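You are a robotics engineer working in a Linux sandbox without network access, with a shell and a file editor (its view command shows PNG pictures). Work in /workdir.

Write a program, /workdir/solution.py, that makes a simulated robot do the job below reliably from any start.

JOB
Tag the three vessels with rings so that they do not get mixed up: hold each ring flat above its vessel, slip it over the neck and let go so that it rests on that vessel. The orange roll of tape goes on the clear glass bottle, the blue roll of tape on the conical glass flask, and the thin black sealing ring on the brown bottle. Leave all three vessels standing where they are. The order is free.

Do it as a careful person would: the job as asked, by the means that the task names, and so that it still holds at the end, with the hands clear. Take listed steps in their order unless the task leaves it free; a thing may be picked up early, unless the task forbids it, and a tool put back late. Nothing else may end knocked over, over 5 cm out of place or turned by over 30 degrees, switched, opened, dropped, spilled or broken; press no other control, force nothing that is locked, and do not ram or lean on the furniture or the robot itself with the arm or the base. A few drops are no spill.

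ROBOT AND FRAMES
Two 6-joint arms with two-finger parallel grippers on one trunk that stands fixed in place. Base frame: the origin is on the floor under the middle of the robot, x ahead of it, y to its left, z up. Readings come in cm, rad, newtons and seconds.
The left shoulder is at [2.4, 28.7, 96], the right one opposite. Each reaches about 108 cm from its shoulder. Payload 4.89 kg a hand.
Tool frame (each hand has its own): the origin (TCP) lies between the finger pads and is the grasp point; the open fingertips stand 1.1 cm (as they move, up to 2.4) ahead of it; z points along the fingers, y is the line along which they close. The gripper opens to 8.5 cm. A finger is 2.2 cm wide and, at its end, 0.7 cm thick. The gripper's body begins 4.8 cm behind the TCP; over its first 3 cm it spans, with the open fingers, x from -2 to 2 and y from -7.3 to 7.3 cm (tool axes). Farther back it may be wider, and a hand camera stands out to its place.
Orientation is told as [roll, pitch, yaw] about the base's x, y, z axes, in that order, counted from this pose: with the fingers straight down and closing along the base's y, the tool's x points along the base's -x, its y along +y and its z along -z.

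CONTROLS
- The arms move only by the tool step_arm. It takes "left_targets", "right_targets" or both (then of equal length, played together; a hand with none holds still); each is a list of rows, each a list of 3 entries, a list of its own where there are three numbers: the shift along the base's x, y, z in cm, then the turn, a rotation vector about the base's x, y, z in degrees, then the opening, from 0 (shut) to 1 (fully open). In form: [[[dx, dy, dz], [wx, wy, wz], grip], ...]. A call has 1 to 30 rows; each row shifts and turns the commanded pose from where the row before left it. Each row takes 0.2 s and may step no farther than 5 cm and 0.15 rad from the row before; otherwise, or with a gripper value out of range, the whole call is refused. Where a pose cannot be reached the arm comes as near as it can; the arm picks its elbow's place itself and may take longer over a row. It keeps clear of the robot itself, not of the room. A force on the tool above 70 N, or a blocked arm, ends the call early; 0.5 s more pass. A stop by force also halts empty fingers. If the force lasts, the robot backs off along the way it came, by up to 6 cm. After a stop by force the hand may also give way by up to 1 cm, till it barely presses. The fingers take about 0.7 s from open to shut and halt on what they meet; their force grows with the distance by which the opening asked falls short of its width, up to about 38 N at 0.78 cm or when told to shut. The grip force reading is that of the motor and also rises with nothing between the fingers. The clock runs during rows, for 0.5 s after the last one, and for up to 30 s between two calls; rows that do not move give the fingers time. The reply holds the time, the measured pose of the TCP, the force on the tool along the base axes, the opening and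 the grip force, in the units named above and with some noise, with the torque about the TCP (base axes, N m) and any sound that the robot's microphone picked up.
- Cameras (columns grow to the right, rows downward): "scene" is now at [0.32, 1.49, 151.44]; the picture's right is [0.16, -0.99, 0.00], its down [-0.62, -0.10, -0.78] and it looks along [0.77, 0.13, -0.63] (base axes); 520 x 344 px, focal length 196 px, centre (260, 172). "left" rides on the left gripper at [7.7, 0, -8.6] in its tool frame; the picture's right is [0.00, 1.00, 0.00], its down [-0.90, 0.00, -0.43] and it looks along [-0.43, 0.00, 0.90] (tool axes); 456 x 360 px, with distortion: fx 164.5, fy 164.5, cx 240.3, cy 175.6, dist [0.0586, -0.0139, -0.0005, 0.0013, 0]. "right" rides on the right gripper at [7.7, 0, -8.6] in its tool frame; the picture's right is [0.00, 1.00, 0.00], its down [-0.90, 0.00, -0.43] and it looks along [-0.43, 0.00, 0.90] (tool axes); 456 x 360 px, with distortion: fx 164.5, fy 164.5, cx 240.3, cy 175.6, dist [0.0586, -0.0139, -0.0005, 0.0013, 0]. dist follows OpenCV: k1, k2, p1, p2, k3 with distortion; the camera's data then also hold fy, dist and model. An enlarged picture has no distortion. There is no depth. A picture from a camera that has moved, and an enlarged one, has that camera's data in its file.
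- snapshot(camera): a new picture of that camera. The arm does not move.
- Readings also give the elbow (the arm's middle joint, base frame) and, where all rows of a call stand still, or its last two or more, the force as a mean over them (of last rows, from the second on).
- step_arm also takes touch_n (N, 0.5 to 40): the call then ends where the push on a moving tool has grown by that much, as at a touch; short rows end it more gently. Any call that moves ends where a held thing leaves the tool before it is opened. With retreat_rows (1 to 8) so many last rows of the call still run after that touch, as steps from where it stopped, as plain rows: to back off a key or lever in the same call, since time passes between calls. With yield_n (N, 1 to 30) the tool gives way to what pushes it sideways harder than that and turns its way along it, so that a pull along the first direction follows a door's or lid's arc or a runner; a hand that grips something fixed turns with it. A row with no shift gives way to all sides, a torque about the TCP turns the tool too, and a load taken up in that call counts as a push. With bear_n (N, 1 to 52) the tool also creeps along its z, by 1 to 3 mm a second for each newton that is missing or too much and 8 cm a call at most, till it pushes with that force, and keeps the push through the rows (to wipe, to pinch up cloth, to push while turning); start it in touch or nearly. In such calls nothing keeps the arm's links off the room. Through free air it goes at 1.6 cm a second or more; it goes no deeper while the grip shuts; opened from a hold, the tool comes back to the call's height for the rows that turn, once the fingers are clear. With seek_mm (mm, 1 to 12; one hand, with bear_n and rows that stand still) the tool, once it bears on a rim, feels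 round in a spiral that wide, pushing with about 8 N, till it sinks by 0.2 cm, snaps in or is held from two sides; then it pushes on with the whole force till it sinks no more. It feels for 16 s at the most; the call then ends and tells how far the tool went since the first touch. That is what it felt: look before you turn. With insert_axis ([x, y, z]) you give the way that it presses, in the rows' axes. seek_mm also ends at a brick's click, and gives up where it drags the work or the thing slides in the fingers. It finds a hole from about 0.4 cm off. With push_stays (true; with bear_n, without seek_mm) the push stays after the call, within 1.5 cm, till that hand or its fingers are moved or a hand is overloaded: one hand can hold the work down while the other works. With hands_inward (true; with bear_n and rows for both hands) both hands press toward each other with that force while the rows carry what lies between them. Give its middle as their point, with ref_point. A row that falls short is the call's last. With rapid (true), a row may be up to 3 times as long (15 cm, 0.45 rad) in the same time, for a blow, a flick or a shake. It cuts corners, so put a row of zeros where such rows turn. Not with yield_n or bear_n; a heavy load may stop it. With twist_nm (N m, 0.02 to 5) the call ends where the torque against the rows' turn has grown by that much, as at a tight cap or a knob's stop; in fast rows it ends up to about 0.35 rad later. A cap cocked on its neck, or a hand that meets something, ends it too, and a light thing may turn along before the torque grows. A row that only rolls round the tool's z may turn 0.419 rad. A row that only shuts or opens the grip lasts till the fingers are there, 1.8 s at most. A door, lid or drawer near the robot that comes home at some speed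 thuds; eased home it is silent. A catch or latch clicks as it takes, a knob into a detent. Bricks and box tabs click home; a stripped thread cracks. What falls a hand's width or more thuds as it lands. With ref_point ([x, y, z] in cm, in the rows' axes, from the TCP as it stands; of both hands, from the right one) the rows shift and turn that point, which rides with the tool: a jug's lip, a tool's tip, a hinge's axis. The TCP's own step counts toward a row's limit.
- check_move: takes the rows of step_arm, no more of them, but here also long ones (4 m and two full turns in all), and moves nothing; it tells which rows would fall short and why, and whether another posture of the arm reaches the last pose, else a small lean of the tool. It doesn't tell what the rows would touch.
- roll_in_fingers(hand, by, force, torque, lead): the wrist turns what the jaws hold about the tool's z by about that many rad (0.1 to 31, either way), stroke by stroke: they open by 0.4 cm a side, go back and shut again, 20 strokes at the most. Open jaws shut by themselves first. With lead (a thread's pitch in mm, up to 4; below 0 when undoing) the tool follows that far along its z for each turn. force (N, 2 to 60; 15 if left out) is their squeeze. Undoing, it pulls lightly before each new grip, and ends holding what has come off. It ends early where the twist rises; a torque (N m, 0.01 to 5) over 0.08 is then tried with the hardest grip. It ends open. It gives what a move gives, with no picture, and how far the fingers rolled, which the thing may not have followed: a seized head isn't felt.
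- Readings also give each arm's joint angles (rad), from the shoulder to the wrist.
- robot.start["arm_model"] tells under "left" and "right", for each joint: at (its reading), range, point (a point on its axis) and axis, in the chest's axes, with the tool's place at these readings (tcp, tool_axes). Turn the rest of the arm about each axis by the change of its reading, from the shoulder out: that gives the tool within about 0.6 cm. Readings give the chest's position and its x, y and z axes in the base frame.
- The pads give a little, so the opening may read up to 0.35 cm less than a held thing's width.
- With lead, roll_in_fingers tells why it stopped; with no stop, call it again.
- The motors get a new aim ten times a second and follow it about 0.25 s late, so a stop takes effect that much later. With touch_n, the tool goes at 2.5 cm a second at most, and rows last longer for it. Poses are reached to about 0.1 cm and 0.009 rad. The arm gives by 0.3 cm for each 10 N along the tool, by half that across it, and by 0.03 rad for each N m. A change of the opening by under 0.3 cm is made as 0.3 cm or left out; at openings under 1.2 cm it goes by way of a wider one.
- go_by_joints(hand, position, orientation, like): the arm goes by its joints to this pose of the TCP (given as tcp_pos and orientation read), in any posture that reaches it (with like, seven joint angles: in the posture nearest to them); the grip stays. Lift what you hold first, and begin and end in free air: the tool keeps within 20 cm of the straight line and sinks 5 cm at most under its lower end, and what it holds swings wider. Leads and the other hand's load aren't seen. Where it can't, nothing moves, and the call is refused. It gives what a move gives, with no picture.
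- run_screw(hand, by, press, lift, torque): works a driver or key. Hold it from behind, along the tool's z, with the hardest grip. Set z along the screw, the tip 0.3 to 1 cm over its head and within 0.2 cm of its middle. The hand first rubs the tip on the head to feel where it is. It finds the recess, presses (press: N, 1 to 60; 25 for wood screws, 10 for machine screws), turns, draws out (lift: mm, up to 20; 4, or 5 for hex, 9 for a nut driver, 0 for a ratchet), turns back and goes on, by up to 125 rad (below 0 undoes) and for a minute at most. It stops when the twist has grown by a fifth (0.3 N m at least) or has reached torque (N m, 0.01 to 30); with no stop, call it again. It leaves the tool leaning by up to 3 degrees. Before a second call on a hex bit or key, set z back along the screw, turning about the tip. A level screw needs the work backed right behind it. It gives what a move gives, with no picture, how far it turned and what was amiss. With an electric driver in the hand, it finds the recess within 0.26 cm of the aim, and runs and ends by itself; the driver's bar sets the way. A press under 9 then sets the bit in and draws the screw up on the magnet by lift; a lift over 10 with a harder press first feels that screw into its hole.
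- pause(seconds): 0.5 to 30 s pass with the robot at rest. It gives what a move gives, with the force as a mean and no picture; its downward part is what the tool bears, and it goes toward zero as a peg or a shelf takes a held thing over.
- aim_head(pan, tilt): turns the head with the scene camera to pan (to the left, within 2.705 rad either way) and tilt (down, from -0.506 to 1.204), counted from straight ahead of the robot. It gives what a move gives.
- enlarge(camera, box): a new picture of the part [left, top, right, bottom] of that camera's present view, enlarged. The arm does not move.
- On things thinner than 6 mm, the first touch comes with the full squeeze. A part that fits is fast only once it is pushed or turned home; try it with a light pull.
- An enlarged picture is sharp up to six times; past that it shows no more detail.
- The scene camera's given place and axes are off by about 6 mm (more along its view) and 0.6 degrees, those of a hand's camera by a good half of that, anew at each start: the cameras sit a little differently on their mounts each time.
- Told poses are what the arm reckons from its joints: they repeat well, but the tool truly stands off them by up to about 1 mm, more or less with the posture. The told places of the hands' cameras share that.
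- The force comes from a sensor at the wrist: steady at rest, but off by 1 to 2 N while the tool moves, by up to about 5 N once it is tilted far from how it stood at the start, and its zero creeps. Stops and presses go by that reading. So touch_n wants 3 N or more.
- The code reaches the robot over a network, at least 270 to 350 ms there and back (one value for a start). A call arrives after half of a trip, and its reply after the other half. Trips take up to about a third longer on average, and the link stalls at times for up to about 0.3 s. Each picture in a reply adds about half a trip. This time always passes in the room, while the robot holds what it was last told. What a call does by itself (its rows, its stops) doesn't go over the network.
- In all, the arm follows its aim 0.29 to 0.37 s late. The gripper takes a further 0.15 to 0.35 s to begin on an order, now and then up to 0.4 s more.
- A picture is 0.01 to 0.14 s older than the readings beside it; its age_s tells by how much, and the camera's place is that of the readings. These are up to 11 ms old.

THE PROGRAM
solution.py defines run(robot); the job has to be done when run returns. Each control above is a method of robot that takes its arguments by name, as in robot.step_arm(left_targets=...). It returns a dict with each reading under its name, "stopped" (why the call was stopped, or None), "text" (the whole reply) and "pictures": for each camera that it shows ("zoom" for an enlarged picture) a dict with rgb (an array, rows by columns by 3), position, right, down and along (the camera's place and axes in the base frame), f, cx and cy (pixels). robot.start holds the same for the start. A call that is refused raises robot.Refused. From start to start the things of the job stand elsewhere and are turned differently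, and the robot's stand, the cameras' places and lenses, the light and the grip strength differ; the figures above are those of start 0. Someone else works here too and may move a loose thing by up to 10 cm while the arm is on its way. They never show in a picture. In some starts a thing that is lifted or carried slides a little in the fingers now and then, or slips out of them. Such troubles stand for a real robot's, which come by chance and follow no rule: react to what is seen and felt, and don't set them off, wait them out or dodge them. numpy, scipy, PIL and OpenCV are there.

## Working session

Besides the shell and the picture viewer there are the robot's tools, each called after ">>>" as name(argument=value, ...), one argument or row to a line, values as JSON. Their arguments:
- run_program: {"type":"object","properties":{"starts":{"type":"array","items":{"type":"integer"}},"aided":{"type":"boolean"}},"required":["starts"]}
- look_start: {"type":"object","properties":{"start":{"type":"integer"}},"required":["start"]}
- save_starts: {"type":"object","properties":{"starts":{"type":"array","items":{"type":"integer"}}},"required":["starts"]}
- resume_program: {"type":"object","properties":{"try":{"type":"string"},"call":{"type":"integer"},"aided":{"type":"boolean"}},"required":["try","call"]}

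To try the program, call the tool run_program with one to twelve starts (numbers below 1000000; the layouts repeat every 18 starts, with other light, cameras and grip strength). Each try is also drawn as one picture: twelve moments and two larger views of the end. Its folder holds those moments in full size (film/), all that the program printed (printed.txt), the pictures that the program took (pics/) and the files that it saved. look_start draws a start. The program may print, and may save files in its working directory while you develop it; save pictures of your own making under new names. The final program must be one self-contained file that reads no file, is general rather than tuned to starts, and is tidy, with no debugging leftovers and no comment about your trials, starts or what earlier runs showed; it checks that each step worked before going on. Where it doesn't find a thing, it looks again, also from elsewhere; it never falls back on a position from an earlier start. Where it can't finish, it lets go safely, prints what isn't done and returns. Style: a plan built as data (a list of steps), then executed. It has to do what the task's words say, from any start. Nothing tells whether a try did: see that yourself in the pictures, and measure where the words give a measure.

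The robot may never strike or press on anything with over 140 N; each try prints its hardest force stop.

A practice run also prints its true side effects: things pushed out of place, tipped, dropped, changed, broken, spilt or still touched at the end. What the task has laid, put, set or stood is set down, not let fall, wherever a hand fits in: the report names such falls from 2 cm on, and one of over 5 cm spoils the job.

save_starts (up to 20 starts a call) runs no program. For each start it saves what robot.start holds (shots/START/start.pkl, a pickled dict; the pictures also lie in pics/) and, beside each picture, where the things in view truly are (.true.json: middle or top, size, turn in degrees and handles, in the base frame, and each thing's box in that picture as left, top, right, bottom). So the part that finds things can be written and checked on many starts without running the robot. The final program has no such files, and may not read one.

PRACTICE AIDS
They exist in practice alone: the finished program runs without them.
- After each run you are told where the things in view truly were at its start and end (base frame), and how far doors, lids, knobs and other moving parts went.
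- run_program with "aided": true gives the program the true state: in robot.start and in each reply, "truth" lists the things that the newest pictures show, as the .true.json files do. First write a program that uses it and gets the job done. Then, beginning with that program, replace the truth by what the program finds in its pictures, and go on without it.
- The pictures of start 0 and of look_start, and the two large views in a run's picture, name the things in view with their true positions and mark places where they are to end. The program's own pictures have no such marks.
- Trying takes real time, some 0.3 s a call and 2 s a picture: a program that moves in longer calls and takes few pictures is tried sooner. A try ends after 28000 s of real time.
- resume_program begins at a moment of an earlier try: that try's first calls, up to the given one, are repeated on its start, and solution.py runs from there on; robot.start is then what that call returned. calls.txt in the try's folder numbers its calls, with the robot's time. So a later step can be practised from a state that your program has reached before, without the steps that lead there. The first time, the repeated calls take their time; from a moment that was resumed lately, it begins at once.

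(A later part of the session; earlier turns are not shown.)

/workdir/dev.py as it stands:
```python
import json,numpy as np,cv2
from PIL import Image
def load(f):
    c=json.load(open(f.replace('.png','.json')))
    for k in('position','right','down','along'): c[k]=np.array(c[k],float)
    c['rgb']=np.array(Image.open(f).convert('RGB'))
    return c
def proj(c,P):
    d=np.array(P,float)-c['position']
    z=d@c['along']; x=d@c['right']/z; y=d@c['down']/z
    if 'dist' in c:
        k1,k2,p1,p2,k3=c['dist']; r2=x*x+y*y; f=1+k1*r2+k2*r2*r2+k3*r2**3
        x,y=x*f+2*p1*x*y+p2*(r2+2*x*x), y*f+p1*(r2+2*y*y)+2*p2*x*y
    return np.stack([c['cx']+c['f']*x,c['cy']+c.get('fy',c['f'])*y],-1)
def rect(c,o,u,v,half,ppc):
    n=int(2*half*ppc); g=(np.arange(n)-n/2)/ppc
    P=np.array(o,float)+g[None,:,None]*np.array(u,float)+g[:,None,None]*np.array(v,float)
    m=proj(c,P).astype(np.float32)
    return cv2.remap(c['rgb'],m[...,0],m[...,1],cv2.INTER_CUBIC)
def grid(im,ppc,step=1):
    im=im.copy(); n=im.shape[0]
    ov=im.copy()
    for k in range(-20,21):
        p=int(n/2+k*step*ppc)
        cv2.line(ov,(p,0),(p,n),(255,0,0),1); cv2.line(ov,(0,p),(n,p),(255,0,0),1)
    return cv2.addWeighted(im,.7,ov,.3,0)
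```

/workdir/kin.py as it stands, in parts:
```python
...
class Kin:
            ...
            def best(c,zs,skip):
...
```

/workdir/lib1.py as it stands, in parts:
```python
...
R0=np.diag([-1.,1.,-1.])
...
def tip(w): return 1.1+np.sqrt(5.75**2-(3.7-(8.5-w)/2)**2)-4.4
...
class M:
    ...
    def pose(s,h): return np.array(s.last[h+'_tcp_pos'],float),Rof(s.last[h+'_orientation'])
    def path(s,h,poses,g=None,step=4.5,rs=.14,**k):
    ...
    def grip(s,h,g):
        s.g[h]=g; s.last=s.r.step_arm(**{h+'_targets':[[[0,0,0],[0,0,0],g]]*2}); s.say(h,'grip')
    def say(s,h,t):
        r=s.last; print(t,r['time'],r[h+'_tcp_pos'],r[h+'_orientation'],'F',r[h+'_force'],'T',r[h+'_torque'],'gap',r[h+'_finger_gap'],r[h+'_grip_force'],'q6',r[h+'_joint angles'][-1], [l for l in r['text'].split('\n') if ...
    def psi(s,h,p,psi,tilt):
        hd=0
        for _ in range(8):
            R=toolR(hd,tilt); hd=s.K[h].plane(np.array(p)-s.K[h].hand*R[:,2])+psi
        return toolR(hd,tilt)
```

View /tmp/m.png

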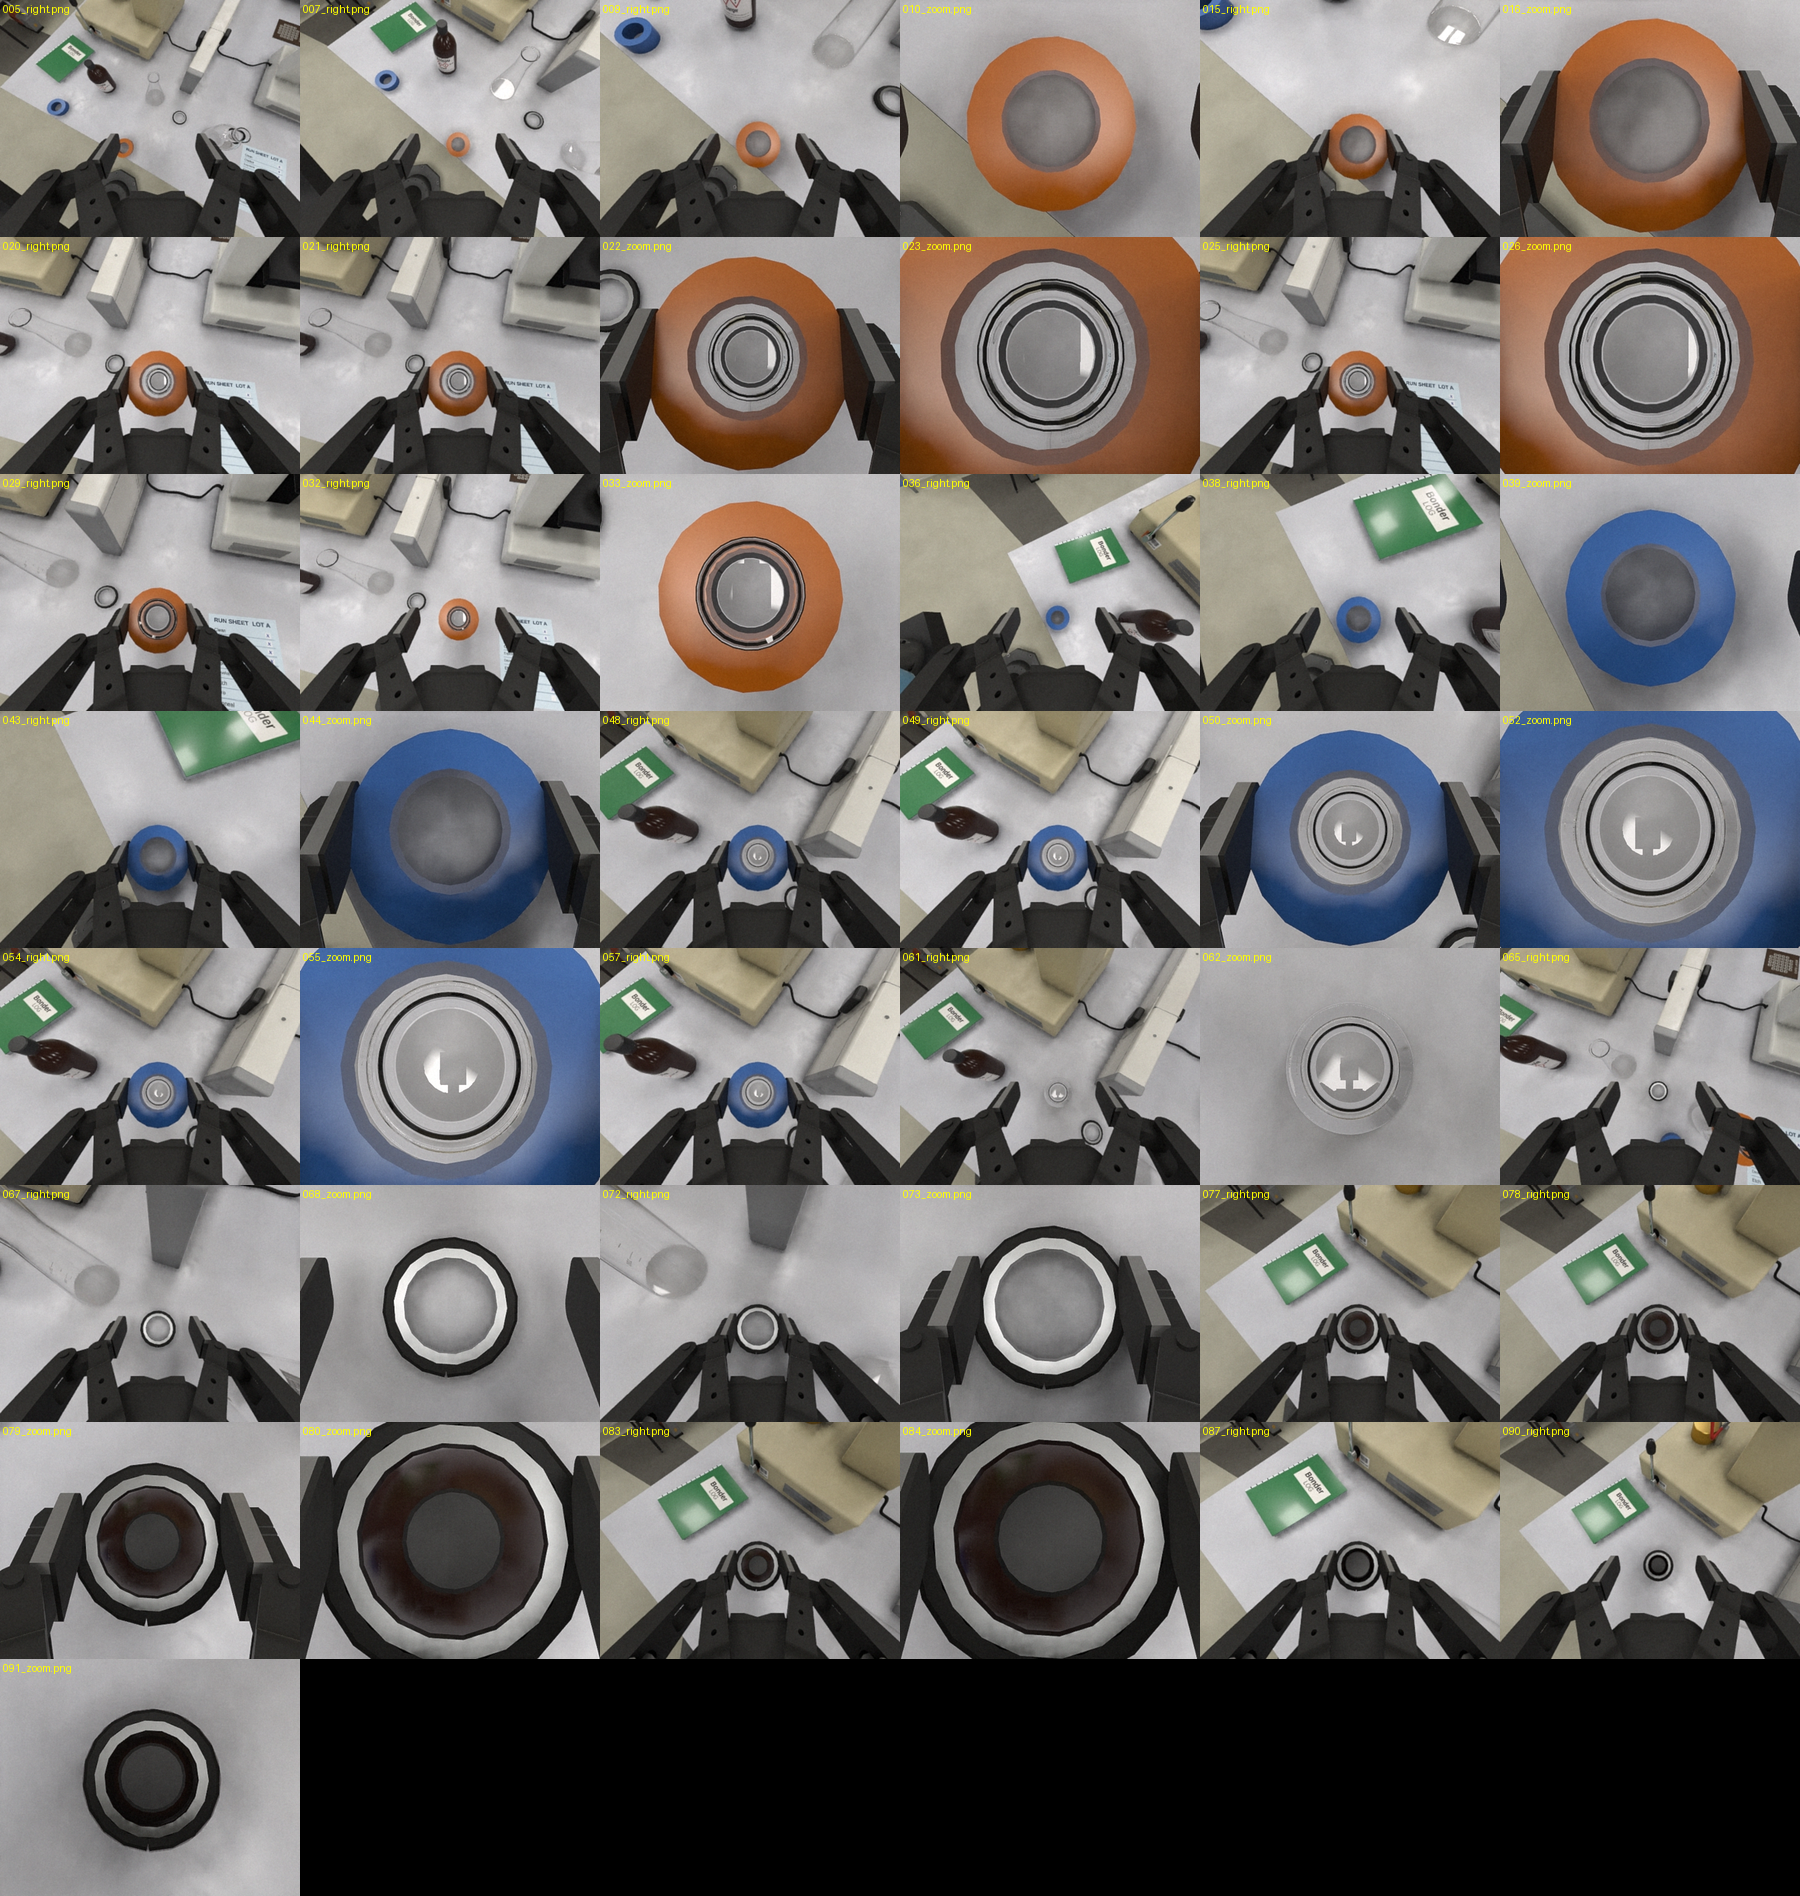

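```bash
cd /workdir; cat >> dev.py <<'E'
def nadir(c,half,n,ctr=(0,0)):
    # picture in slopes about the vertical; image x = base x, image y = base y (mirrored, no matter)
    g=(np.arange(n)-(n-1)/2)*2*half/n
    X,Y=np.meshgrid(g+ctr[0],g+ctr[1])
    P=c['position']+np.stack([X,Y,-np.ones_like(X)],-1)
    m=proj(c,P).astype(np.float32)
    return cv2.remap(c['rgb'],m[...,0],m[...,1],cv2.INTER_CUBIC)
E
python3 -c "
from dev import *
d='runs/005_start1/pics/'
ims=[nadir(load(d+f+'.png'),.2,600) for f in('023_zoom','026_zoom','052_zoom','055_zoom','057_right','062_zoom')]
Image.fromarray(np.vstack([np.hstack(ims[:3]),np.hstack(ims[3:])])).save('/tmp/m.png')
"
```

```text
(no output)
```

View /tmp/m.png

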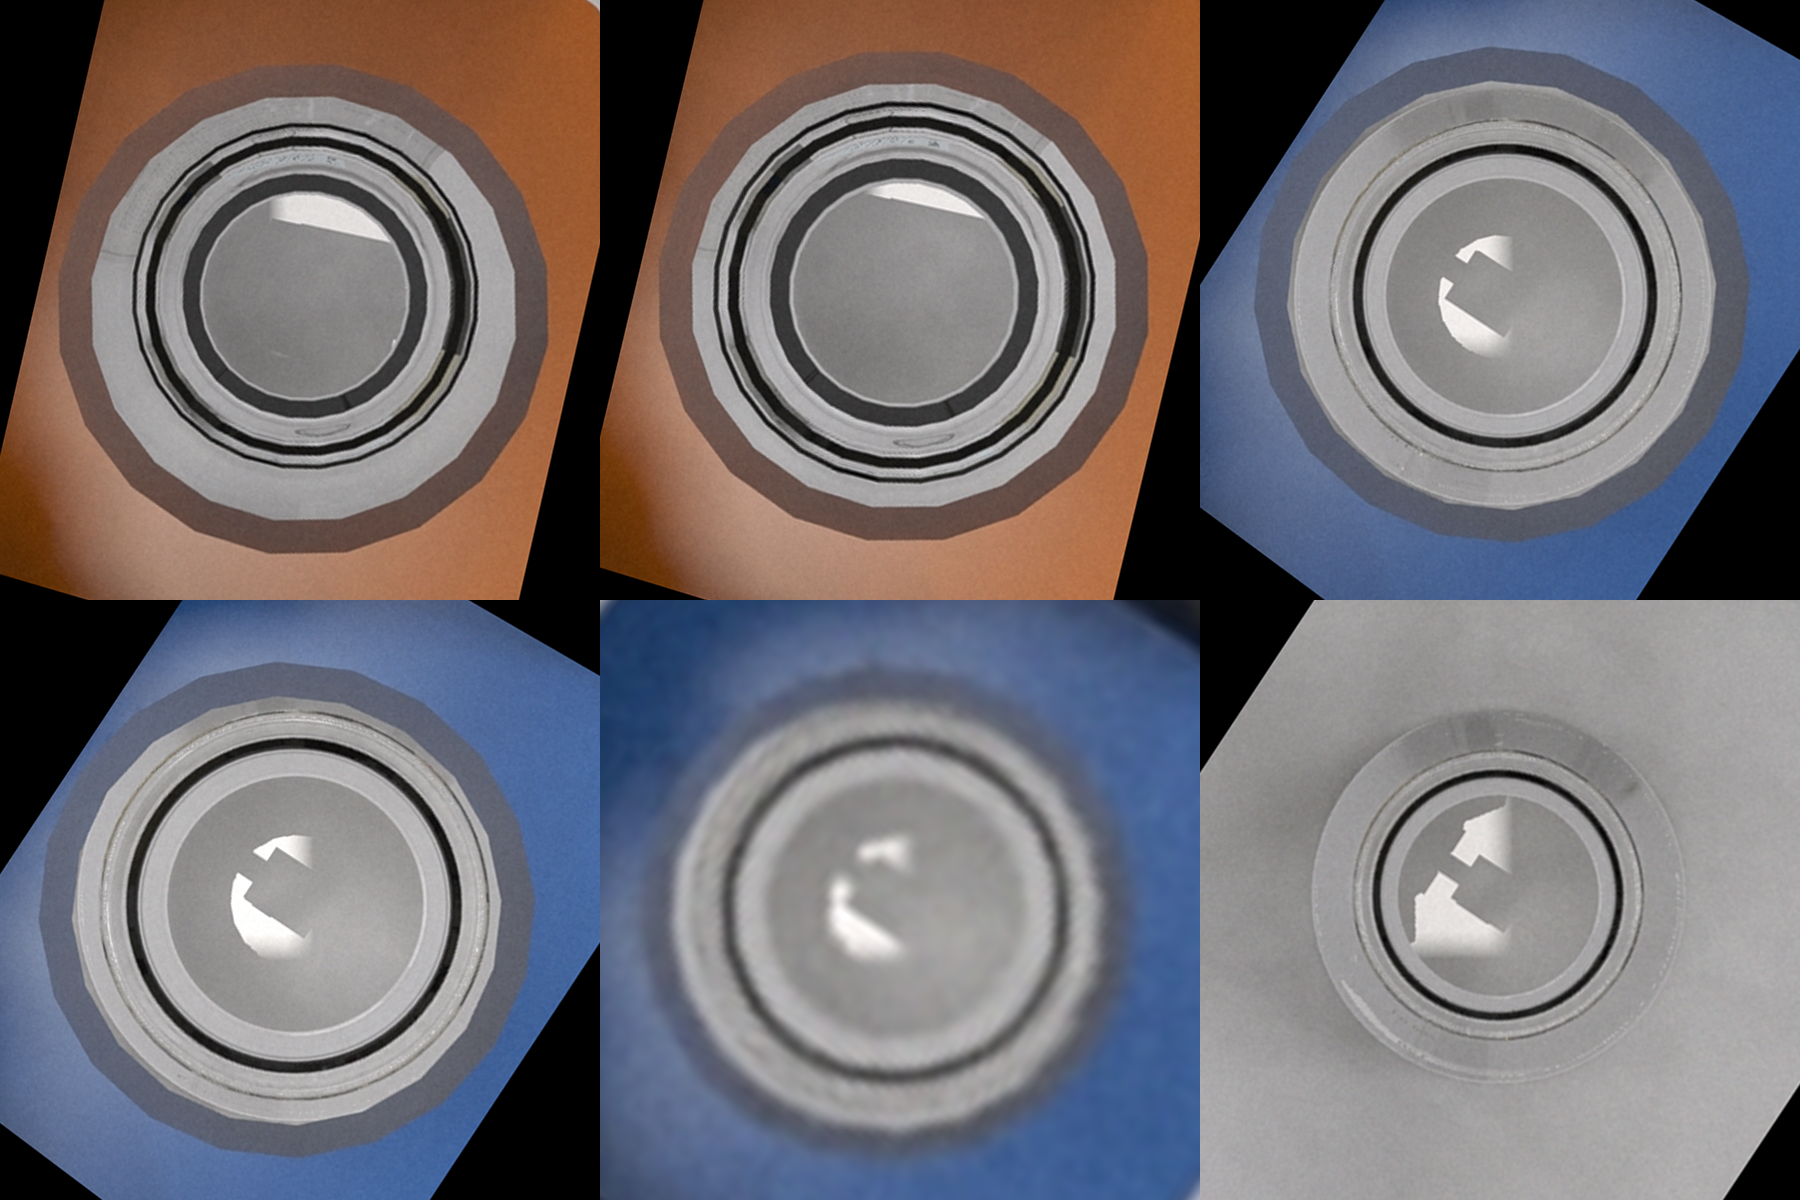

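```bash
cd /workdir; cat > fine.py <<'E'
import cv2
from scipy import ndimage
class View:
    def __init__(s,c):
        s.c=c; s.rgb=np.asarray(c['rgb'],np.float32); s.eye=np.array(c['position'],float)
    def sample(s,P,img=None):
        m=proj(s.c,P).astype(np.float32)
        return cv2.remap(s.rgb if img is None else img,m[...,0],m[...,1],cv2.INTER_LINEAR,borderMode=cv2.BORDER_REPLICATE)
    def polar(s,c,z,rs,n=120):
        a=np.arange(n)*2*np.pi/n; d=np.c_[np.cos(a),np.sin(a)]
        xy=c+d[:,None,:]*rs[None,:,None]
        return s.sample(np.concatenate([xy,np.full(xy.shape[:2]+(1,),z)],-1)),d
def fitc(pts,w=None):
    w=np.ones(len(pts)) if w is None else w
    ww=w.copy(); m=pts.mean(0); q=pts-m
    for _ in range(12):
        A=np.c_[2*q,np.ones(len(q))]; b=(q*q).sum(1)
        x=np.linalg.lstsq(A*ww[:,None]**.5,b*ww**.5,rcond=None)[0]
        r=np.sqrt(x[2]+x[:2]@x[:2]); e=np.linalg.norm(q-x[:2],axis=1)-r
        sc=max(.012,1.5*np.median(abs(e))); ww=w/(1+(e/sc)**2)**2
    return x[:2]+m,r,np.mean(abs(e)<.04)
def circle(v,c,z,r,kind,spans):
    for sp in spans:
        rs=r+np.arange(-sp,sp,.005)
        P,d=v.polar(c,z,rs)
        if kind=='dark': S=ndimage.gaussian_filter1d(P.mean(2),8,axis=1,order=2,mode='nearest')
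        elif kind=='fall': S=-ndimage.gaussian_filter1d(P.mean(2),3,axis=1,order=1,mode='nearest')
        else:
            f=(P[...,0]-P[...,2])/(P.sum(2)+1)*kind
            S=ndimage.gaussian_filter1d(f,3,axis=1,order=1,mode='nearest')
        k=S.argmax(1); c,r,q=fitc(c+d*rs[k][:,None])
    return c,r,q
def measure(c,col,ves):
    v=View(c); zc=v.eye[2]
    c1,r1,q1=circle(v,v.eye[:2],zc-11.9,1.99,col,(.6,.2,.08))
    d1=11.9*1.99/r1; top=v.eye[:2]+(c1-v.eye[:2])*d1/11.9
    c2,r2,q2=circle(v,top,zc-d1-1.9,1.99,'fall',(.1,.06))
    z0,r0={'f':(104.3,1.59),'b':(106.9,1.76)}[ves]
    c3,r3,q3=circle(v,c2,z0,r0,'dark',(.4,.15,.08) if ves=='f' else (.3,.15,.08))
    return dict(d=d1,top=top,bot=c2,rb=r2,lip=c3,rl=r3,q=(q1,q2,q3),zb=zc-d1-1.9)
def fmt(m): return 'd %.2f zb %.2f rb %.3f rl %.3f tilt %s lip %s off %s q %s'%(m['d'],m['zb'],m['rb'],m['rl'],np.round(m['top']-m['bot'],3),np.round(m['lip'],3),np.round(m['bot']-m['lip'],3),np.round(m['q'],2))
E
python3 - <<'E'
from dev import *
exec(open('fine.py').read())
d='runs/005_start1/pics/'
for f,col,ve in(('023_zoom',1,'b'),('026_zoom',1,'b'),('052_zoom',-1,'f'),('055_zoom',-1,'f')):
    print(f,fmt(measure(load(d+f+'.png'),col,ve)))
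E
cat lib1.py fine.py > solution.py; cat >> solution.py <<'E'
from dev_proj import proj
E
cat lib1.py fine.py > solution.py; sed -n '/^def proj/,/^def rect/p' dev.py | head -n -1 >> solution.py; cat >> solution.py <<'E'
def run(robot):
    m=M(robot)
    T={t['name']:t for t in robot.start['truth']}
    m.path('left',[([30,50,125],R0)])
    h='right'; th=np.radians(40); ps=np.radians(20)
    p,_=m.pose(h)
    m.path(h,[(p,m.psi(h,p,a,0)) for a in np.radians([150,100,60,20])]+[([65,-15,122],m.psi(h,[65,-15,122],ps,th))])
    ring,ves,w,clr,top='blue cleanroom tape','conical flask',6.8,.3,14.5
    C=np.array(T[ring]['centre']); C[2]=90; V=np.array(T[ves]['centre']); V[2]=90
    R=m.psi(h,C+[0,0,2],ps,th)
    off=np.array([0,0,clr])+1.1*R[:,0]-tip(w)*R[:,2]; offt=R.T@off
    m.path(h,[(C+off+[0,0,20],R),(C+off+[0,0,2],R)],g=1)
    m.path(h,[(C+off,R)],step=1)
    m.grip(h,0)
    m.path(h,[(C+off+[0,0,19],R)],step=3)
    R=m.psi(h,V+[0,0,20],ps,th); off=R@offt
    m.path(h,[(V+off+[0,0,19],R),(V+off+[0,0,top+1.5],R)],step=3); m.say(h,'over')
    c=robot.snapshot(camera=h)['pictures'][h]
    def look():
        z=robot.enlarge(camera=h,box=[198,186,282,252])['pictures']['zoom']; return measure(z,-1,'f')
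    def rel(d,n=1,**k):
        p0=m.pose(h)[0]
        m.last=robot.step_arm(right_targets=[[[float(x)/n for x in d],[0,0,0],0]]*n,**k)
        return m.pose(h)[0]-p0
    print(fmt(look()))
    for d in [(.03,0,0)]*4+[(-.03,0,0)]*6+[(0,.03,0)]*4+[(0,-.03,0)]*6+[(0,0,-.2),(0,0,.2)]*2:
        g=rel(d); print(d,np.round(g,2),m.last['right_orientation'],m.last['right_joint angles'],fmt(look()))
E
```

```text
023_zoom d 13.05 zb 107.73 rb 1.983 rl 1.630 tilt [0.019 0.008] lip [ 76.586 -31.531] off [0.088 0.025] q [0.67 0.78 1.  ]
026_zoom d 13.05 zb 106.26 rb 1.986 rl 1.714 tilt [-0.016 -0.045] lip [ 76.675 -31.534] off [0.05  0.006] q [0.68 0.74 0.72]
052_zoom d 12.99 zb 105.49 rb 1.995 rl 1.580 tilt [0.017 0.012] lip [82.085 -4.404] off [0.047 0.109] q [0.71 0.71 1.  ]
055_zoom d 12.99 zb 103.99 rb 2.022 rl 1.578 tilt [ 0.077 -0.002] lip [82.083 -4.406] off [-0.008  0.132] q [0.72 0.84 1.  ]
```

>>> run_program(
  starts=[1],
  aided=true,
)

```text
start 1: the program ran to its end; ended at 64 s after 57 calls; force stops 0; side effects: tape n27 is still touched; picture: runs/006_start1/film.png
truly, at the start (base frame, cm): polyimide tape middle [58.1, -4.3, 90.9], turned -164.0 degrees; di water bottle middle [76.5, -31.6, 98.4], turned -18.0 degrees; blue cleanroom tape middle [59.4, 27.2, 90.9], turned 132.0 degrees; conical flask middle [82.0, -4.5, 97.2], turned -155.0 degrees; vacuum centring ring middle [78.5, -17.8, 90.3], turned -163.0 degrees; anisole bottle middle [76.7, 15.6, 97.2], turned -63.0 degrees
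truly, at the end (base frame, cm): polyimide tape middle [58.1, -4.3, 90.9], turned -164.0 degrees; di water bottle middle [76.5, -31.6, 98.4], turned -18.0 degrees; blue cleanroom tape middle [81.9, -4.7, 106.8], turned 105.0 degrees; conical flask middle [82.0, -4.5, 97.2], turned -155.0 degrees; vacuum centring ring middle [78.5, -17.8, 90.3], turned -163.0 degrees; anisole bottle middle [76.7, 15.6, 97.2], turned -63.0 degrees; wire bonder plug middle [110.0, -11.9, 97.5], turned 180.0 degrees; wire bonder cord middle [110.0, -3.1, 91.7]; microscope plug middle [115.0, -18.2, 97.5], turned 0.0 degrees; wire bonder bond lever middle [94.2, 34.0, 101.1], turned to -0.0 degrees (shut 0.0, open 50.0); wire bonder middle [114.5, 23.9, 110.2], turned 180.0 degrees; wire bonder clamp middle [111.5, 27.7, 104.1], turned to 0.0 degrees (shut 0.0, open 60.0); microscope cord middle [115.0, -29.4, 91.3]
truly, parts that move: bonder logbook cover turns from 0 (shut) to 175 (open) degrees: -0 at the start, -0 to -0 on the way, -0 at the end; wire bonder bond lever turns from 0 (shut) to 50 (open) degrees: -0 at the start, -0 to -0 on the way, -0 at the end; wire bonder clamp turns from 0 (shut) to 60 (open) degrees: 0 at the start, 0 to 0 on the way, 0 at the end
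.78 rb 1.949 rl 1.579 tilt [ 0.002 -0.047] lip [82.07  -4.423] off [0.118 0.101] q [0.66 0.75 1.  ]
(0, 0.03, 0) [ 0.    0.11 -0.01] [0.002, 0.696, -2.551] [0.234, 0.559, 0.0, 1.311, 2.534, 1.347, 2.864] d 13.06 zb 104.76 rb 1.983 rl 1.579 tilt [0.008 0.006] lip [82.057 -4.413] off [0.115 0.147] q [0.67 0.77 1.  ]
(0, -0.03, 0) [0.   0.   0.01] [0.002, 0.696, -2.551] [0.234, 0.559, 0.0, 1.311, 2.534, 1.347, 2.864] d 13.07 zb 104.75 rb 1.984 rl 1.578 tilt [ 0.015 -0.016] lip [82.057 -4.421] off [0.118 0.147] q [0.62 0.77 1.  ]
(0, -0.03, 0) [ 0.01 -0.09  0.06] [0.002, 0.696, -2.551] [0.234, 0.557, 0.0, 1.311, 2.532, 1.346, 2.864] d 13.06 zb 104.86 rb 1.945 rl 1.579 tilt [-0.002 -0.042] lip [82.066 -4.417] off [0.125 0.106] q [0.68 0.78 1.  ]
(0, -0.03, 0) [ 0.    0.   -0.01] [0.002, 0.696, -2.551] [0.234, 0.557, 0.0, 1.311, 2.532, 1.347, 2.864] d 13.07 zb 104.85 rb 1.955 rl 1.580 tilt [-0.002 -0.052] lip [82.065 -4.419] off [0.14  0.096] q [0.67 0.82 1.  ]
(0, -0.03, 0) [0. 0. 0.] [0.002, 0.696, -2.551] [0.234, 0.557, 0.0, 1.311, 2.532, 1.347, 2.864] d 13.05 zb 104.87 rb 1.953 rl 1.580 tilt [-0.016 -0.033] lip [82.066 -4.42 ] off [0.137 0.1  ] q [0.66 0.81 1.  ]
(0, -0.03, 0) [ 0.   -0.1   0.01] [0.002, 0.696, -2.551] [0.232, 0.555, 0.0, 1.312, 2.532, 1.346, 2.862] d 12.18 zb 105.72 rb 1.992 rl 1.579 tilt [-0.006 -0.005] lip [82.067 -4.413] off [ 0.006 -0.13 ] q [1.   0.94 1.  ]
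(0, -0.03, 0) [ 0.   -0.01  0.  ] [0.002, 0.696, -2.551] [0.232, 0.555, 0.0, 1.312, 2.532, 1.346, 2.862] d 13.06 zb 104.83 rb 1.959 rl 1.578 tilt [-0.027  0.009] lip [82.066 -4.416] off [ 0.171 -0.066] q [0.67 0.72 1.  ]
(0, 0, -0.2) [-0.06  0.   -0.22] [0.002, 0.696, -2.551] [0.232, 0.555, 0.0, 1.318, 2.538, 1.346, 2.862] d 13.06 zb 104.62 rb 1.929 rl 1.579 tilt [-0.05  -0.012] lip [82.06  -4.419] off [ 0.119 -0.04 ] q [0.68 0.71 1.  ]
(0, 0, 0.2) [ 0.   -0.01  0.19] [0.002, 0.696, -2.551] [0.232, 0.555, 0.0, 1.314, 2.534, 1.346, 2.862] d 13.06 zb 104.84 rb 1.973 rl 1.582 tilt [ 0.018 -0.028] lip [82.063 -4.398] off [ 0.039 -0.004] q [0.69 0.69 1.  ]
(0, 0, -0.2) [-0.01  0.02 -0.24] [0.002, 0.696, -2.551] [0.232, 0.557, 0.0, 1.318, 2.539, 1.346, 2.862] d 13.06 zb 104.58 rb 1.941 rl 1.578 tilt [-0.045  0.006] lip [82.085 -4.401] off [ 0.12  -0.051] q [0.66 0.74 1.  ]
(0, 0, 0.2) [-0.01 -0.02  0.2 ] [0.002, 0.696, -2.551] [0.232, 0.555, 0.0, 1.314, 2.534, 1.346, 2.862] d 13.07 zb 104.79 rb 1.937 rl 1.580 tilt [-0.053  0.021] lip [82.068 -4.424] off [ 0.132 -0.066] q [0.68 0.77 1.  ]
```

```bash
cd /workdir; cut -c1-130 runs/006_start1/printed.txt; cat runs/006_start1/calls.txt | sed -n 8,16p
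```

```text
grip 16.1 [59.29, 26.99, 92.37] [0.005, 0.693, -2.093] F [-0.7, -1.0, -0.4] T [0.13, -0.07, -0.05] gap 6.44 34.4 q6 2.866 []
over 22.2 [81.78, -4.71, 108.22] [0.002, 0.698, -2.552] F [-1.6, -0.4, -0.9] T [0.07, -0.2, -0.06] gap 6.44 33.3 q6 2.864 []
d 13.07 zb 104.78 rb 1.944 rl 1.577 tilt [-0.011 -0.041] lip [82.054 -4.421] off [0.111 0.104] q [0.7  0.79 1.  ]
(0.03, 0, 0) [ 0.01  0.01 -0.01] [0.002, 0.696, -2.551] [0.234, 0.557, 0.0, 1.312, 2.532, 1.347, 2.864] d 13.05 zb 104.80 rb 1.941
(0.03, 0, 0) [ 0.11  0.   -0.03] [0.002, 0.696, -2.551] [0.232, 0.559, 0.0, 1.309, 2.532, 1.346, 2.862] d 13.03 zb 104.81 rb 1.986
(0.03, 0, 0) [-0.01  0.    0.01] [0.002, 0.696, -2.551] [0.232, 0.559, 0.0, 1.309, 2.532, 1.346, 2.862] d 13.04 zb 104.80 rb 1.982
(0.03, 0, 0) [0. 0. 0.] [0.002, 0.696, -2.551] [0.232, 0.559, 0.0, 1.309, 2.532, 1.346, 2.862] d 13.05 zb 104.80 rb 1.978 rl 1.579
(-0.03, 0, 0) [0. 0. 0.] [0.002, 0.696, -2.551] [0.232, 0.559, 0.0, 1.309, 2.532, 1.346, 2.862] d 13.04 zb 104.81 rb 1.983 rl 1.57
(-0.03, 0, 0) [0. 0. 0.] [0.002, 0.696, -2.551] [0.232, 0.559, 0.0, 1.309, 2.532, 1.346, 2.862] d 13.04 zb 104.81 rb 1.980 rl 1.57
(-0.03, 0, 0) [0. 0. 0.] [0.002, 0.696, -2.551] [0.232, 0.559, 0.0, 1.309, 2.532, 1.346, 2.862] d 13.05 zb 104.80 rb 1.984 rl 1.57
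(-0.03, 0, 0) [-0.1   0.    0.01] [0.002, 0.696, -2.551] [0.234, 0.557, 0.0, 1.312, 2.534, 1.347, 2.864] d 13.06 zb 104.79 rb 1.94
(-0.03, 0, 0) [ 0.    0.   -0.01] [0.002, 0.696, -2.551] [0.234, 0.557, 0.0, 1.312, 2.534, 1.347, 2.864] d 13.06 zb 104.79 rb 1.94
(-0.03, 0, 0) [0. 0. 0.] [0.002, 0.696, -2.551] [0.234, 0.557, 0.0, 1.312, 2.534, 1.347, 2.864] d 13.04 zb 104.80 rb 1.946 rl 1.57
(0, 0.03, 0) [0. 0. 0.] [0.002, 0.696, -2.551] [0.234, 0.557, 0.0, 1.312, 2.534, 1.347, 2.864] d 13.06 zb 104.78 rb 1.948 rl 1.579
(0, 0.03, 0) [0. 0. 0.] [0.002, 0.696, -2.551] [0.234, 0.557, 0.0, 1.312, 2.534, 1.347, 2.864] d 13.08 zb 104.76 rb 1.949 rl 1.579
(0, 0.03, 0) [0. 0. 0.] [0.002, 0.696, -2.551] [0.234, 0.557, 0.0, 1.312, 2.534, 1.347, 2.864] d 13.06 zb 104.78 rb 1.949 rl 1.579
(0, 0.03, 0) [ 0.    0.11 -0.01] [0.002, 0.696, -2.551] [0.234, 0.559, 0.0, 1.311, 2.534, 1.347, 2.864] d 13.06 zb 104.76 rb 1.983
(0, -0.03, 0) [0.   0.   0.01] [0.002, 0.696, -2.551] [0.234, 0.559, 0.0, 1.311, 2.534, 1.347, 2.864] d 13.07 zb 104.75 rb 1.984 r
(0, -0.03, 0) [ 0.01 -0.09  0.06] [0.002, 0.696, -2.551] [0.234, 0.557, 0.0, 1.311, 2.532, 1.346, 2.864] d 13.06 zb 104.86 rb 1.94
(0, -0.03, 0) [ 0.    0.   -0.01] [0.002, 0.696, -2.551] [0.234, 0.557, 0.0, 1.311, 2.532, 1.347, 2.864] d 13.07 zb 104.85 rb 1.95
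(0, -0.03, 0) [0. 0. 0.] [0.002, 0.696, -2.551] [0.234, 0.557, 0.0, 1.311, 2.532, 1.347, 2.864] d 13.05 zb 104.87 rb 1.953 rl 1.58
(0, -0.03, 0) [ 0.   -0.1   0.01] [0.002, 0.696, -2.551] [0.232, 0.555, 0.0, 1.312, 2.532, 1.346, 2.862] d 12.18 zb 105.72 rb 1.99
(0, -0.03, 0) [ 0.   -0.01  0.  ] [0.002, 0.696, -2.551] [0.232, 0.555, 0.0, 1.312, 2.532, 1.346, 2.862] d 13.06 zb 104.83 rb 1.95
(0, 0, -0.2) [-0.06  0.   -0.22] [0.002, 0.696, -2.551] [0.232, 0.555, 0.0, 1.318, 2.538, 1.346, 2.862] d 13.06 zb 104.62 rb 1.929
(0, 0, 0.2) [ 0.   -0.01  0.19] [0.002, 0.696, -2.551] [0.232, 0.555, 0.0, 1.314, 2.534, 1.346, 2.862] d 13.06 zb 104.84 rb 1.973 
(0, 0, -0.2) [-0.01  0.02 -0.24] [0.002, 0.696, -2.551] [0.232, 0.557, 0.0, 1.318, 2.539, 1.346, 2.862] d 13.06 zb 104.58 rb 1.941
(0, 0, 0.2) [-0.01 -0.02  0.2 ] [0.002, 0.696, -2.551] [0.232, 0.555, 0.0, 1.314, 2.534, 1.346, 2.862] d 13.07 zb 104.79 rb 1.937 
8 22.5 s snapshot
9 23.0 s enlarge
10 24.4 s step_arm
11 24.7 s enlarge
12 26.1 s step_arm
13 26.4 s enlarge
14 27.8 s step_arm
15 28.1 s enlarge
16 29.5 s step_arm
```

```bash
cd /workdir; cat > fine.py <<'E'
import cv2
from scipy import ndimage
class View:
    def __init__(s,c):
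        s.c=c; s.rgb=np.asarray(c['rgb'],np.float32); s.eye=np.array(c['position'],float)
    def sample(s,img,xy,z):
        P=np.concatenate([xy,np.full(xy.shape[:-1]+(1,),z)],-1)
        m=proj(s.c,P).astype(np.float32)
        return cv2.remap(img,m[...,0],m[...,1],cv2.INTER_LINEAR,borderMode=cv2.BORDER_REPLICATE)
def fitc(pts):
    ww=np.ones(len(pts)); m=pts.mean(0); q=pts-m
    for _ in range(12):
        A=np.c_[2*q,np.ones(len(q))]; b=(q*q).sum(1)
        x=np.linalg.lstsq(A*ww[:,None]**.5,b*ww**.5,rcond=None)[0]
        r=np.sqrt(x[2]+x[:2]@x[:2]); e=np.linalg.norm(q-x[:2],axis=1)-r
        sc=max(.012,1.5*np.median(abs(e))); ww=1/(1+(e/sc)**2)**2
    return x[:2]+m,r,np.mean(abs(e)<.04)
def search(v,img,c,z,marks,reach,scales,px=.04):
    # marks: (radius, kind) kind +1 rise outwards, -1 fall, 0 dark line
    n=int((max(r for r,_ in marks)*max(scales)+reach)/px)+4; g=np.arange(-n,n+1)*px
    X,Y=np.meshgrid(g,g,indexing='ij'); F=v.sample(cv2.GaussianBlur(img,(0,0),.8),np.stack([X,Y],-1)+c,z)
    k=int(reach/px); rr=np.hypot(X,Y)[k:-k,k:-k]; best=(-9e9,)
    for s in scales:
        K=0
        for r,kind in marks:
            t=(rr-r*s)/(1.5*px); w=np.exp(-t*t/2)*(kind*t if kind else t*t-1)/np.maximum(rr,px); K=K+(w-w.mean())/abs(w).sum()
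        S=cv2.matchTemplate(F,K.astype(np.float32),cv2.TM_CCORR); i=np.unravel_index(S.argmax(),S.shape)
        if S[i]>best[0]: best=(S[i],c+(np.array(i)-k)*px,s)
    return best
def trace(v,img,c,z,r,kind,spans=(.1,.06)):
    a=np.arange(120)*np.pi/60; d=np.c_[np.cos(a),np.sin(a)]
    for sp in spans:
        o=np.arange(-.25,.25,.005); P=v.sample(img,c+d[:,None]*(r+o)[None,:,None],z)
        S=kind*ndimage.gaussian_filter1d(P,4,axis=1,order=1) if kind else ndimage.gaussian_filter1d(P,8,axis=1,order=2)
        k=np.where(abs(o)<=sp,S,-9e9).argmax(1); c,r,q=fitc(c+d*(r+o[k])[:,None])
    return c,r,q
def measure(c,col,ves):
    v=View(c); zc=v.eye[2]; I=v.rgb; grey=np.log(I.mean(2)+15); hue=col*(I[...,0]-I[...,2])/(I.sum(2)+30)
    sc,c1,s=search(v,hue,v.eye[:2],zc-12,[(1.99,1),(3.39,-1)],1.2,np.arange(.9,1.12,.015))
    c1,r1,q1=trace(v,hue,c1,zc-12,1.99*s,1)
    d1=12*1.99/r1; top=v.eye[:2]+(c1-v.eye[:2])*d1/12
    _,c2,_=search(v,grey,top,zc-d1-1.9,[(1.99,-1)],.3,[1.],.02)
    c2,r2,q2=trace(v,grey,c2,zc-d1-1.9,1.99,-1,(.06,.05))
    z0,r0={'f':(104.3,1.58),'b':(106.9,1.76)}[ves]
    s3,c3,s=search(v,grey,c2,z0,[(r0,0)],.8,np.arange(.96,1.05,.02),.03)
    c3,r3,q3=trace(v,grey,c3,z0,r0*s,0)
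    return dict(d=d1,top=top,bot=c2,rb=r2,lip=c3,rl=r3,q=(q1,q2,q3,sc,s3),zb=zc-d1-1.9)
def fmt(m): return 'd %.2f zb %.2f rb %.3f rl %.3f tilt %s lip %s off %s q %s'%(m['d'],m['zb'],m['rb'],m['rl'],np.round(m['top']-m['bot'],3),np.round(m['lip'],3),np.round(m['bot']-m['lip'],3),np.round(m['q'],2))
E
python3 - <<'E'
from dev import *
import time,glob
exec(open('fine.py').read())
d='runs/005_start1/pics/'
for f,col,ve in(('022_zoom',1,'b'),('023_zoom',1,'b'),('026_zoom',1,'b'),('050_zoom',-1,'f'),('052_zoom',-1,'f'),('055_zoom',-1,'f')):
    t=time.time(); print(f,fmt(measure(load(d+f+'.png'),col,ve)),time.time()-t)
for f in sorted(glob.glob('runs/006_start1/pics/*zoom.png'))[::2]: print(fmt(measure(load(f),-1,'f')))
E
```

```text
022_zoom d 12.29 zb 108.49 rb 2.009 rl 1.712 tilt [-0.003 -0.031] lip [ 76.616 -31.437] off [-0.05   0.031] q [0.98 1.   0.69 0.19 0.16] 0.12119555473327637
023_zoom d 12.23 zb 108.55 rb 1.997 rl 1.799 tilt [-0.003 -0.018] lip [ 76.586 -31.532] off [-0.022  0.123] q [0.98 1.   1.   0.08 0.29] 0.08530783653259277
026_zoom d 12.25 zb 107.06 rb 2.000 rl 1.799 tilt [-0.004 -0.004] lip [ 76.581 -31.532] off [-0.003  0.03 ] q [0.97 1.   1.   0.07 0.33] 0.08251404762268066
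050_zoom d 12.17 zb 106.31 rb 1.989 rl 1.578 tilt [-0.003  0.007] lip [82.082 -4.398] off [-0.029 -0.004] q [0.99 0.98 1.   0.15 0.51] 0.08341121673583984
052_zoom d 12.14 zb 106.34 rb 1.987 rl 1.580 tilt [0.002 0.003] lip [82.085 -4.404] off [-0.04  -0.003] q [1.   0.88 1.   0.07 0.63] 0.07810616493225098
055_zoom d 12.14 zb 104.84 rb 1.992 rl 1.579 tilt [ 0.019 -0.02 ] lip [82.083 -4.407] off [-0.067  0.047] q [1.   1.   1.   0.07 0.62] 0.0761711597442627
d 12.18 zb 105.67 rb 1.990 rl 1.578 tilt [-0.007 -0.008] lip [82.054 -4.422] off [-0.01 -0.04] q [1.   1.   1.   0.08 0.61]
d 12.18 zb 105.66 rb 1.992 rl 1.579 tilt [ 0.001 -0.004] lip [82.057 -4.414] off [ 0.088 -0.039] q [0.99 1.   1.   0.08 0.62]
d 12.18 zb 105.67 rb 1.993 rl 1.580 tilt [-0.    -0.003] lip [82.059 -4.415] off [ 0.085 -0.04 ] q [1.   1.   1.   0.08 0.62]
d 12.18 zb 105.67 rb 1.993 rl 1.580 tilt [ 0.001 -0.003] lip [82.059 -4.415] off [ 0.086 -0.04 ] q [1.   1.   1.   0.08 0.62]
d 12.18 zb 105.67 rb 1.991 rl 1.580 tilt [-0.008 -0.008] lip [82.074 -4.425] off [-0.006 -0.033] q [1.   1.   1.   0.08 0.63]
d 12.17 zb 105.67 rb 1.990 rl 1.580 tilt [-0.009 -0.007] lip [82.069 -4.423] off [-0.004 -0.035] q [1.   1.   1.   0.08 0.63]
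d 12.18 zb 105.66 rb 1.991 rl 1.580 tilt [-0.009 -0.005] lip [82.07  -4.423] off [-0.004 -0.036] q [1.   1.   1.   0.08 0.63]
d 12.18 zb 105.64 rb 1.991 rl 1.579 tilt [-0.008  0.001] lip [82.057 -4.414] off [-0.003  0.062] q [0.98 1.   1.   0.08 0.63]
d 12.18 zb 105.74 rb 1.991 rl 1.580 tilt [-0.007 -0.007] lip [82.067 -4.418] off [ 0.005 -0.031] q [0.99 1.   1.   0.08 0.63]
d 12.19 zb 105.73 rb 1.992 rl 1.581 tilt [-0.007 -0.009] lip [82.067 -4.42 ] off [ 0.005 -0.03 ] q [0.99 1.   1.   0.08 0.64]
d 12.18 zb 105.71 rb 1.992 rl 1.579 tilt [-0.005 -0.003] lip [82.066 -4.416] off [ 0.005 -0.128] q [1.   0.92 1.   0.08 0.63]
d 12.19 zb 105.71 rb 1.993 rl 1.582 tilt [-0.006 -0.003] lip [82.064 -4.398] off [-0.059 -0.135] q [0.99 0.92 1.   0.08 0.61]
d 12.18 zb 105.68 rb 1.992 rl 1.581 tilt [-0.008 -0.004] lip [82.068 -4.425] off [-0.052 -0.129] q [0.99 0.91 1.   0.08 0.62]
```

```bash
cd /workdir; sed -n '/^def proj/,/^def rect/p' dev.py | head -n -1 > projv.py; cat lib1.py fine.py projv.py > solution.py; cat >> solution.py <<'E'
def run(robot):
    m=M(robot)
    T={t['name']:t for t in robot.start['truth']}
    m.path('left',[([30,50,125],R0)])
    h='right'; th=np.radians(40); ps=np.radians(20)
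    p,_=m.pose(h)
    m.path(h,[(p,m.psi(h,p,a,0)) for a in np.radians([150,100,60,20])]+[([65,-15,122],m.psi(h,[65,-15,122],ps,th))])
    for ring,ves,top,rest,col,ve in (('blue cleanroom tape','conical flask',14.5,9.3,-1,'f'),('polyimide tape','di water bottle',16.8,13.2,1,'b')):
        w,clr=6.8,.3
        C=np.array(T[ring]['centre']); C[2]=90; V=np.array(T[ves]['centre']); V[2]=90
        R=m.psi(h,C+[0,0,2],ps,th)
        off=np.array([0,0,clr])+1.1*R[:,0]-tip(w)*R[:,2]; offt=R.T@off
        m.path(h,[(C+off+[0,0,20],R),(C+off+[0,0,2],R)],g=1)
        m.path(h,[(C+off,R)],step=.5)
        m.grip(h,0)
        m.path(h,[(C+off+[0,0,19],R)],step=3)
        R=m.psi(h,V+[0,0,20],ps,th); off=R@offt
        m.path(h,[(V+off+[0,0,19],R)],step=3)
        m.path(h,[(V+off+[0,0,top+1.2],R)],step=.5); m.say(h,'over')
        z0=(V+off)[2]+top
        def look():
            z=robot.enlarge(camera=h,box=[180,172,300,266])['pictures']['zoom']; return measure(z,col,ve)
        def rel(ds,**k):
            m.last=robot.step_arm(right_targets=[[[float(x) for x in d],[0,0,0],0] for d in ds],**k)
        def align(goal):
            for k in range(3):
                q=look(); e=goal-(q['bot']-q['lip'])
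                if k and np.linalg.norm(e)<.02: break
                dz=z0+.4-m.pose(h)[0][2]
                rel([[e[0],e[1],dz+.6]]+[[0,0,-.2]]*3)
            else: q=look()
            return q
        for rad in (0,.05,.075,.1,.14):
            for a in ([0] if rad==0 else np.radians([0,60,120,180,240,300])):
                q=align(rad*np.array([np.cos(a),np.sin(a)]))
                p0=m.pose(h)[0]
                rel([[0,0,-.15]]*9,touch_n=3)
                r=m.last; p1=m.pose(h)[0]
                q2=look()
                print(ve,rad,round(np.degrees(a)),'off',np.round(q['bot']-q['lip'],3),'lip',np.round(q['lip'],2),'STOP' if r['stopped'] else 'pass','z %.2f'%(p1[2]-z0),'dxy',np.round((p1-p0)[:2],2),r['right_force'],r['right_torque'],'after',np.round(q2['bot']-q2['lip'],3),'tilt',np.round(q2['top']-q2['bot'],2),'d %.2f'%q2['d'])
                dz=z0+.5-p1[2]; rel([[0,0,dz/4]]*4)
        q=align(np.zeros(2))
        m.path(h,[(m.pose(h)[0]-[0,0,top-rest+1.5],R)],step=.25,touch_n=3); m.say(h,'in'); print(m.pose(h)[0][2]-z0+top)
        m.grip(h,1)
        m.path(h,[(V+off+[0,0,20],R)],step=2)
E
```

```text
(no output)
```

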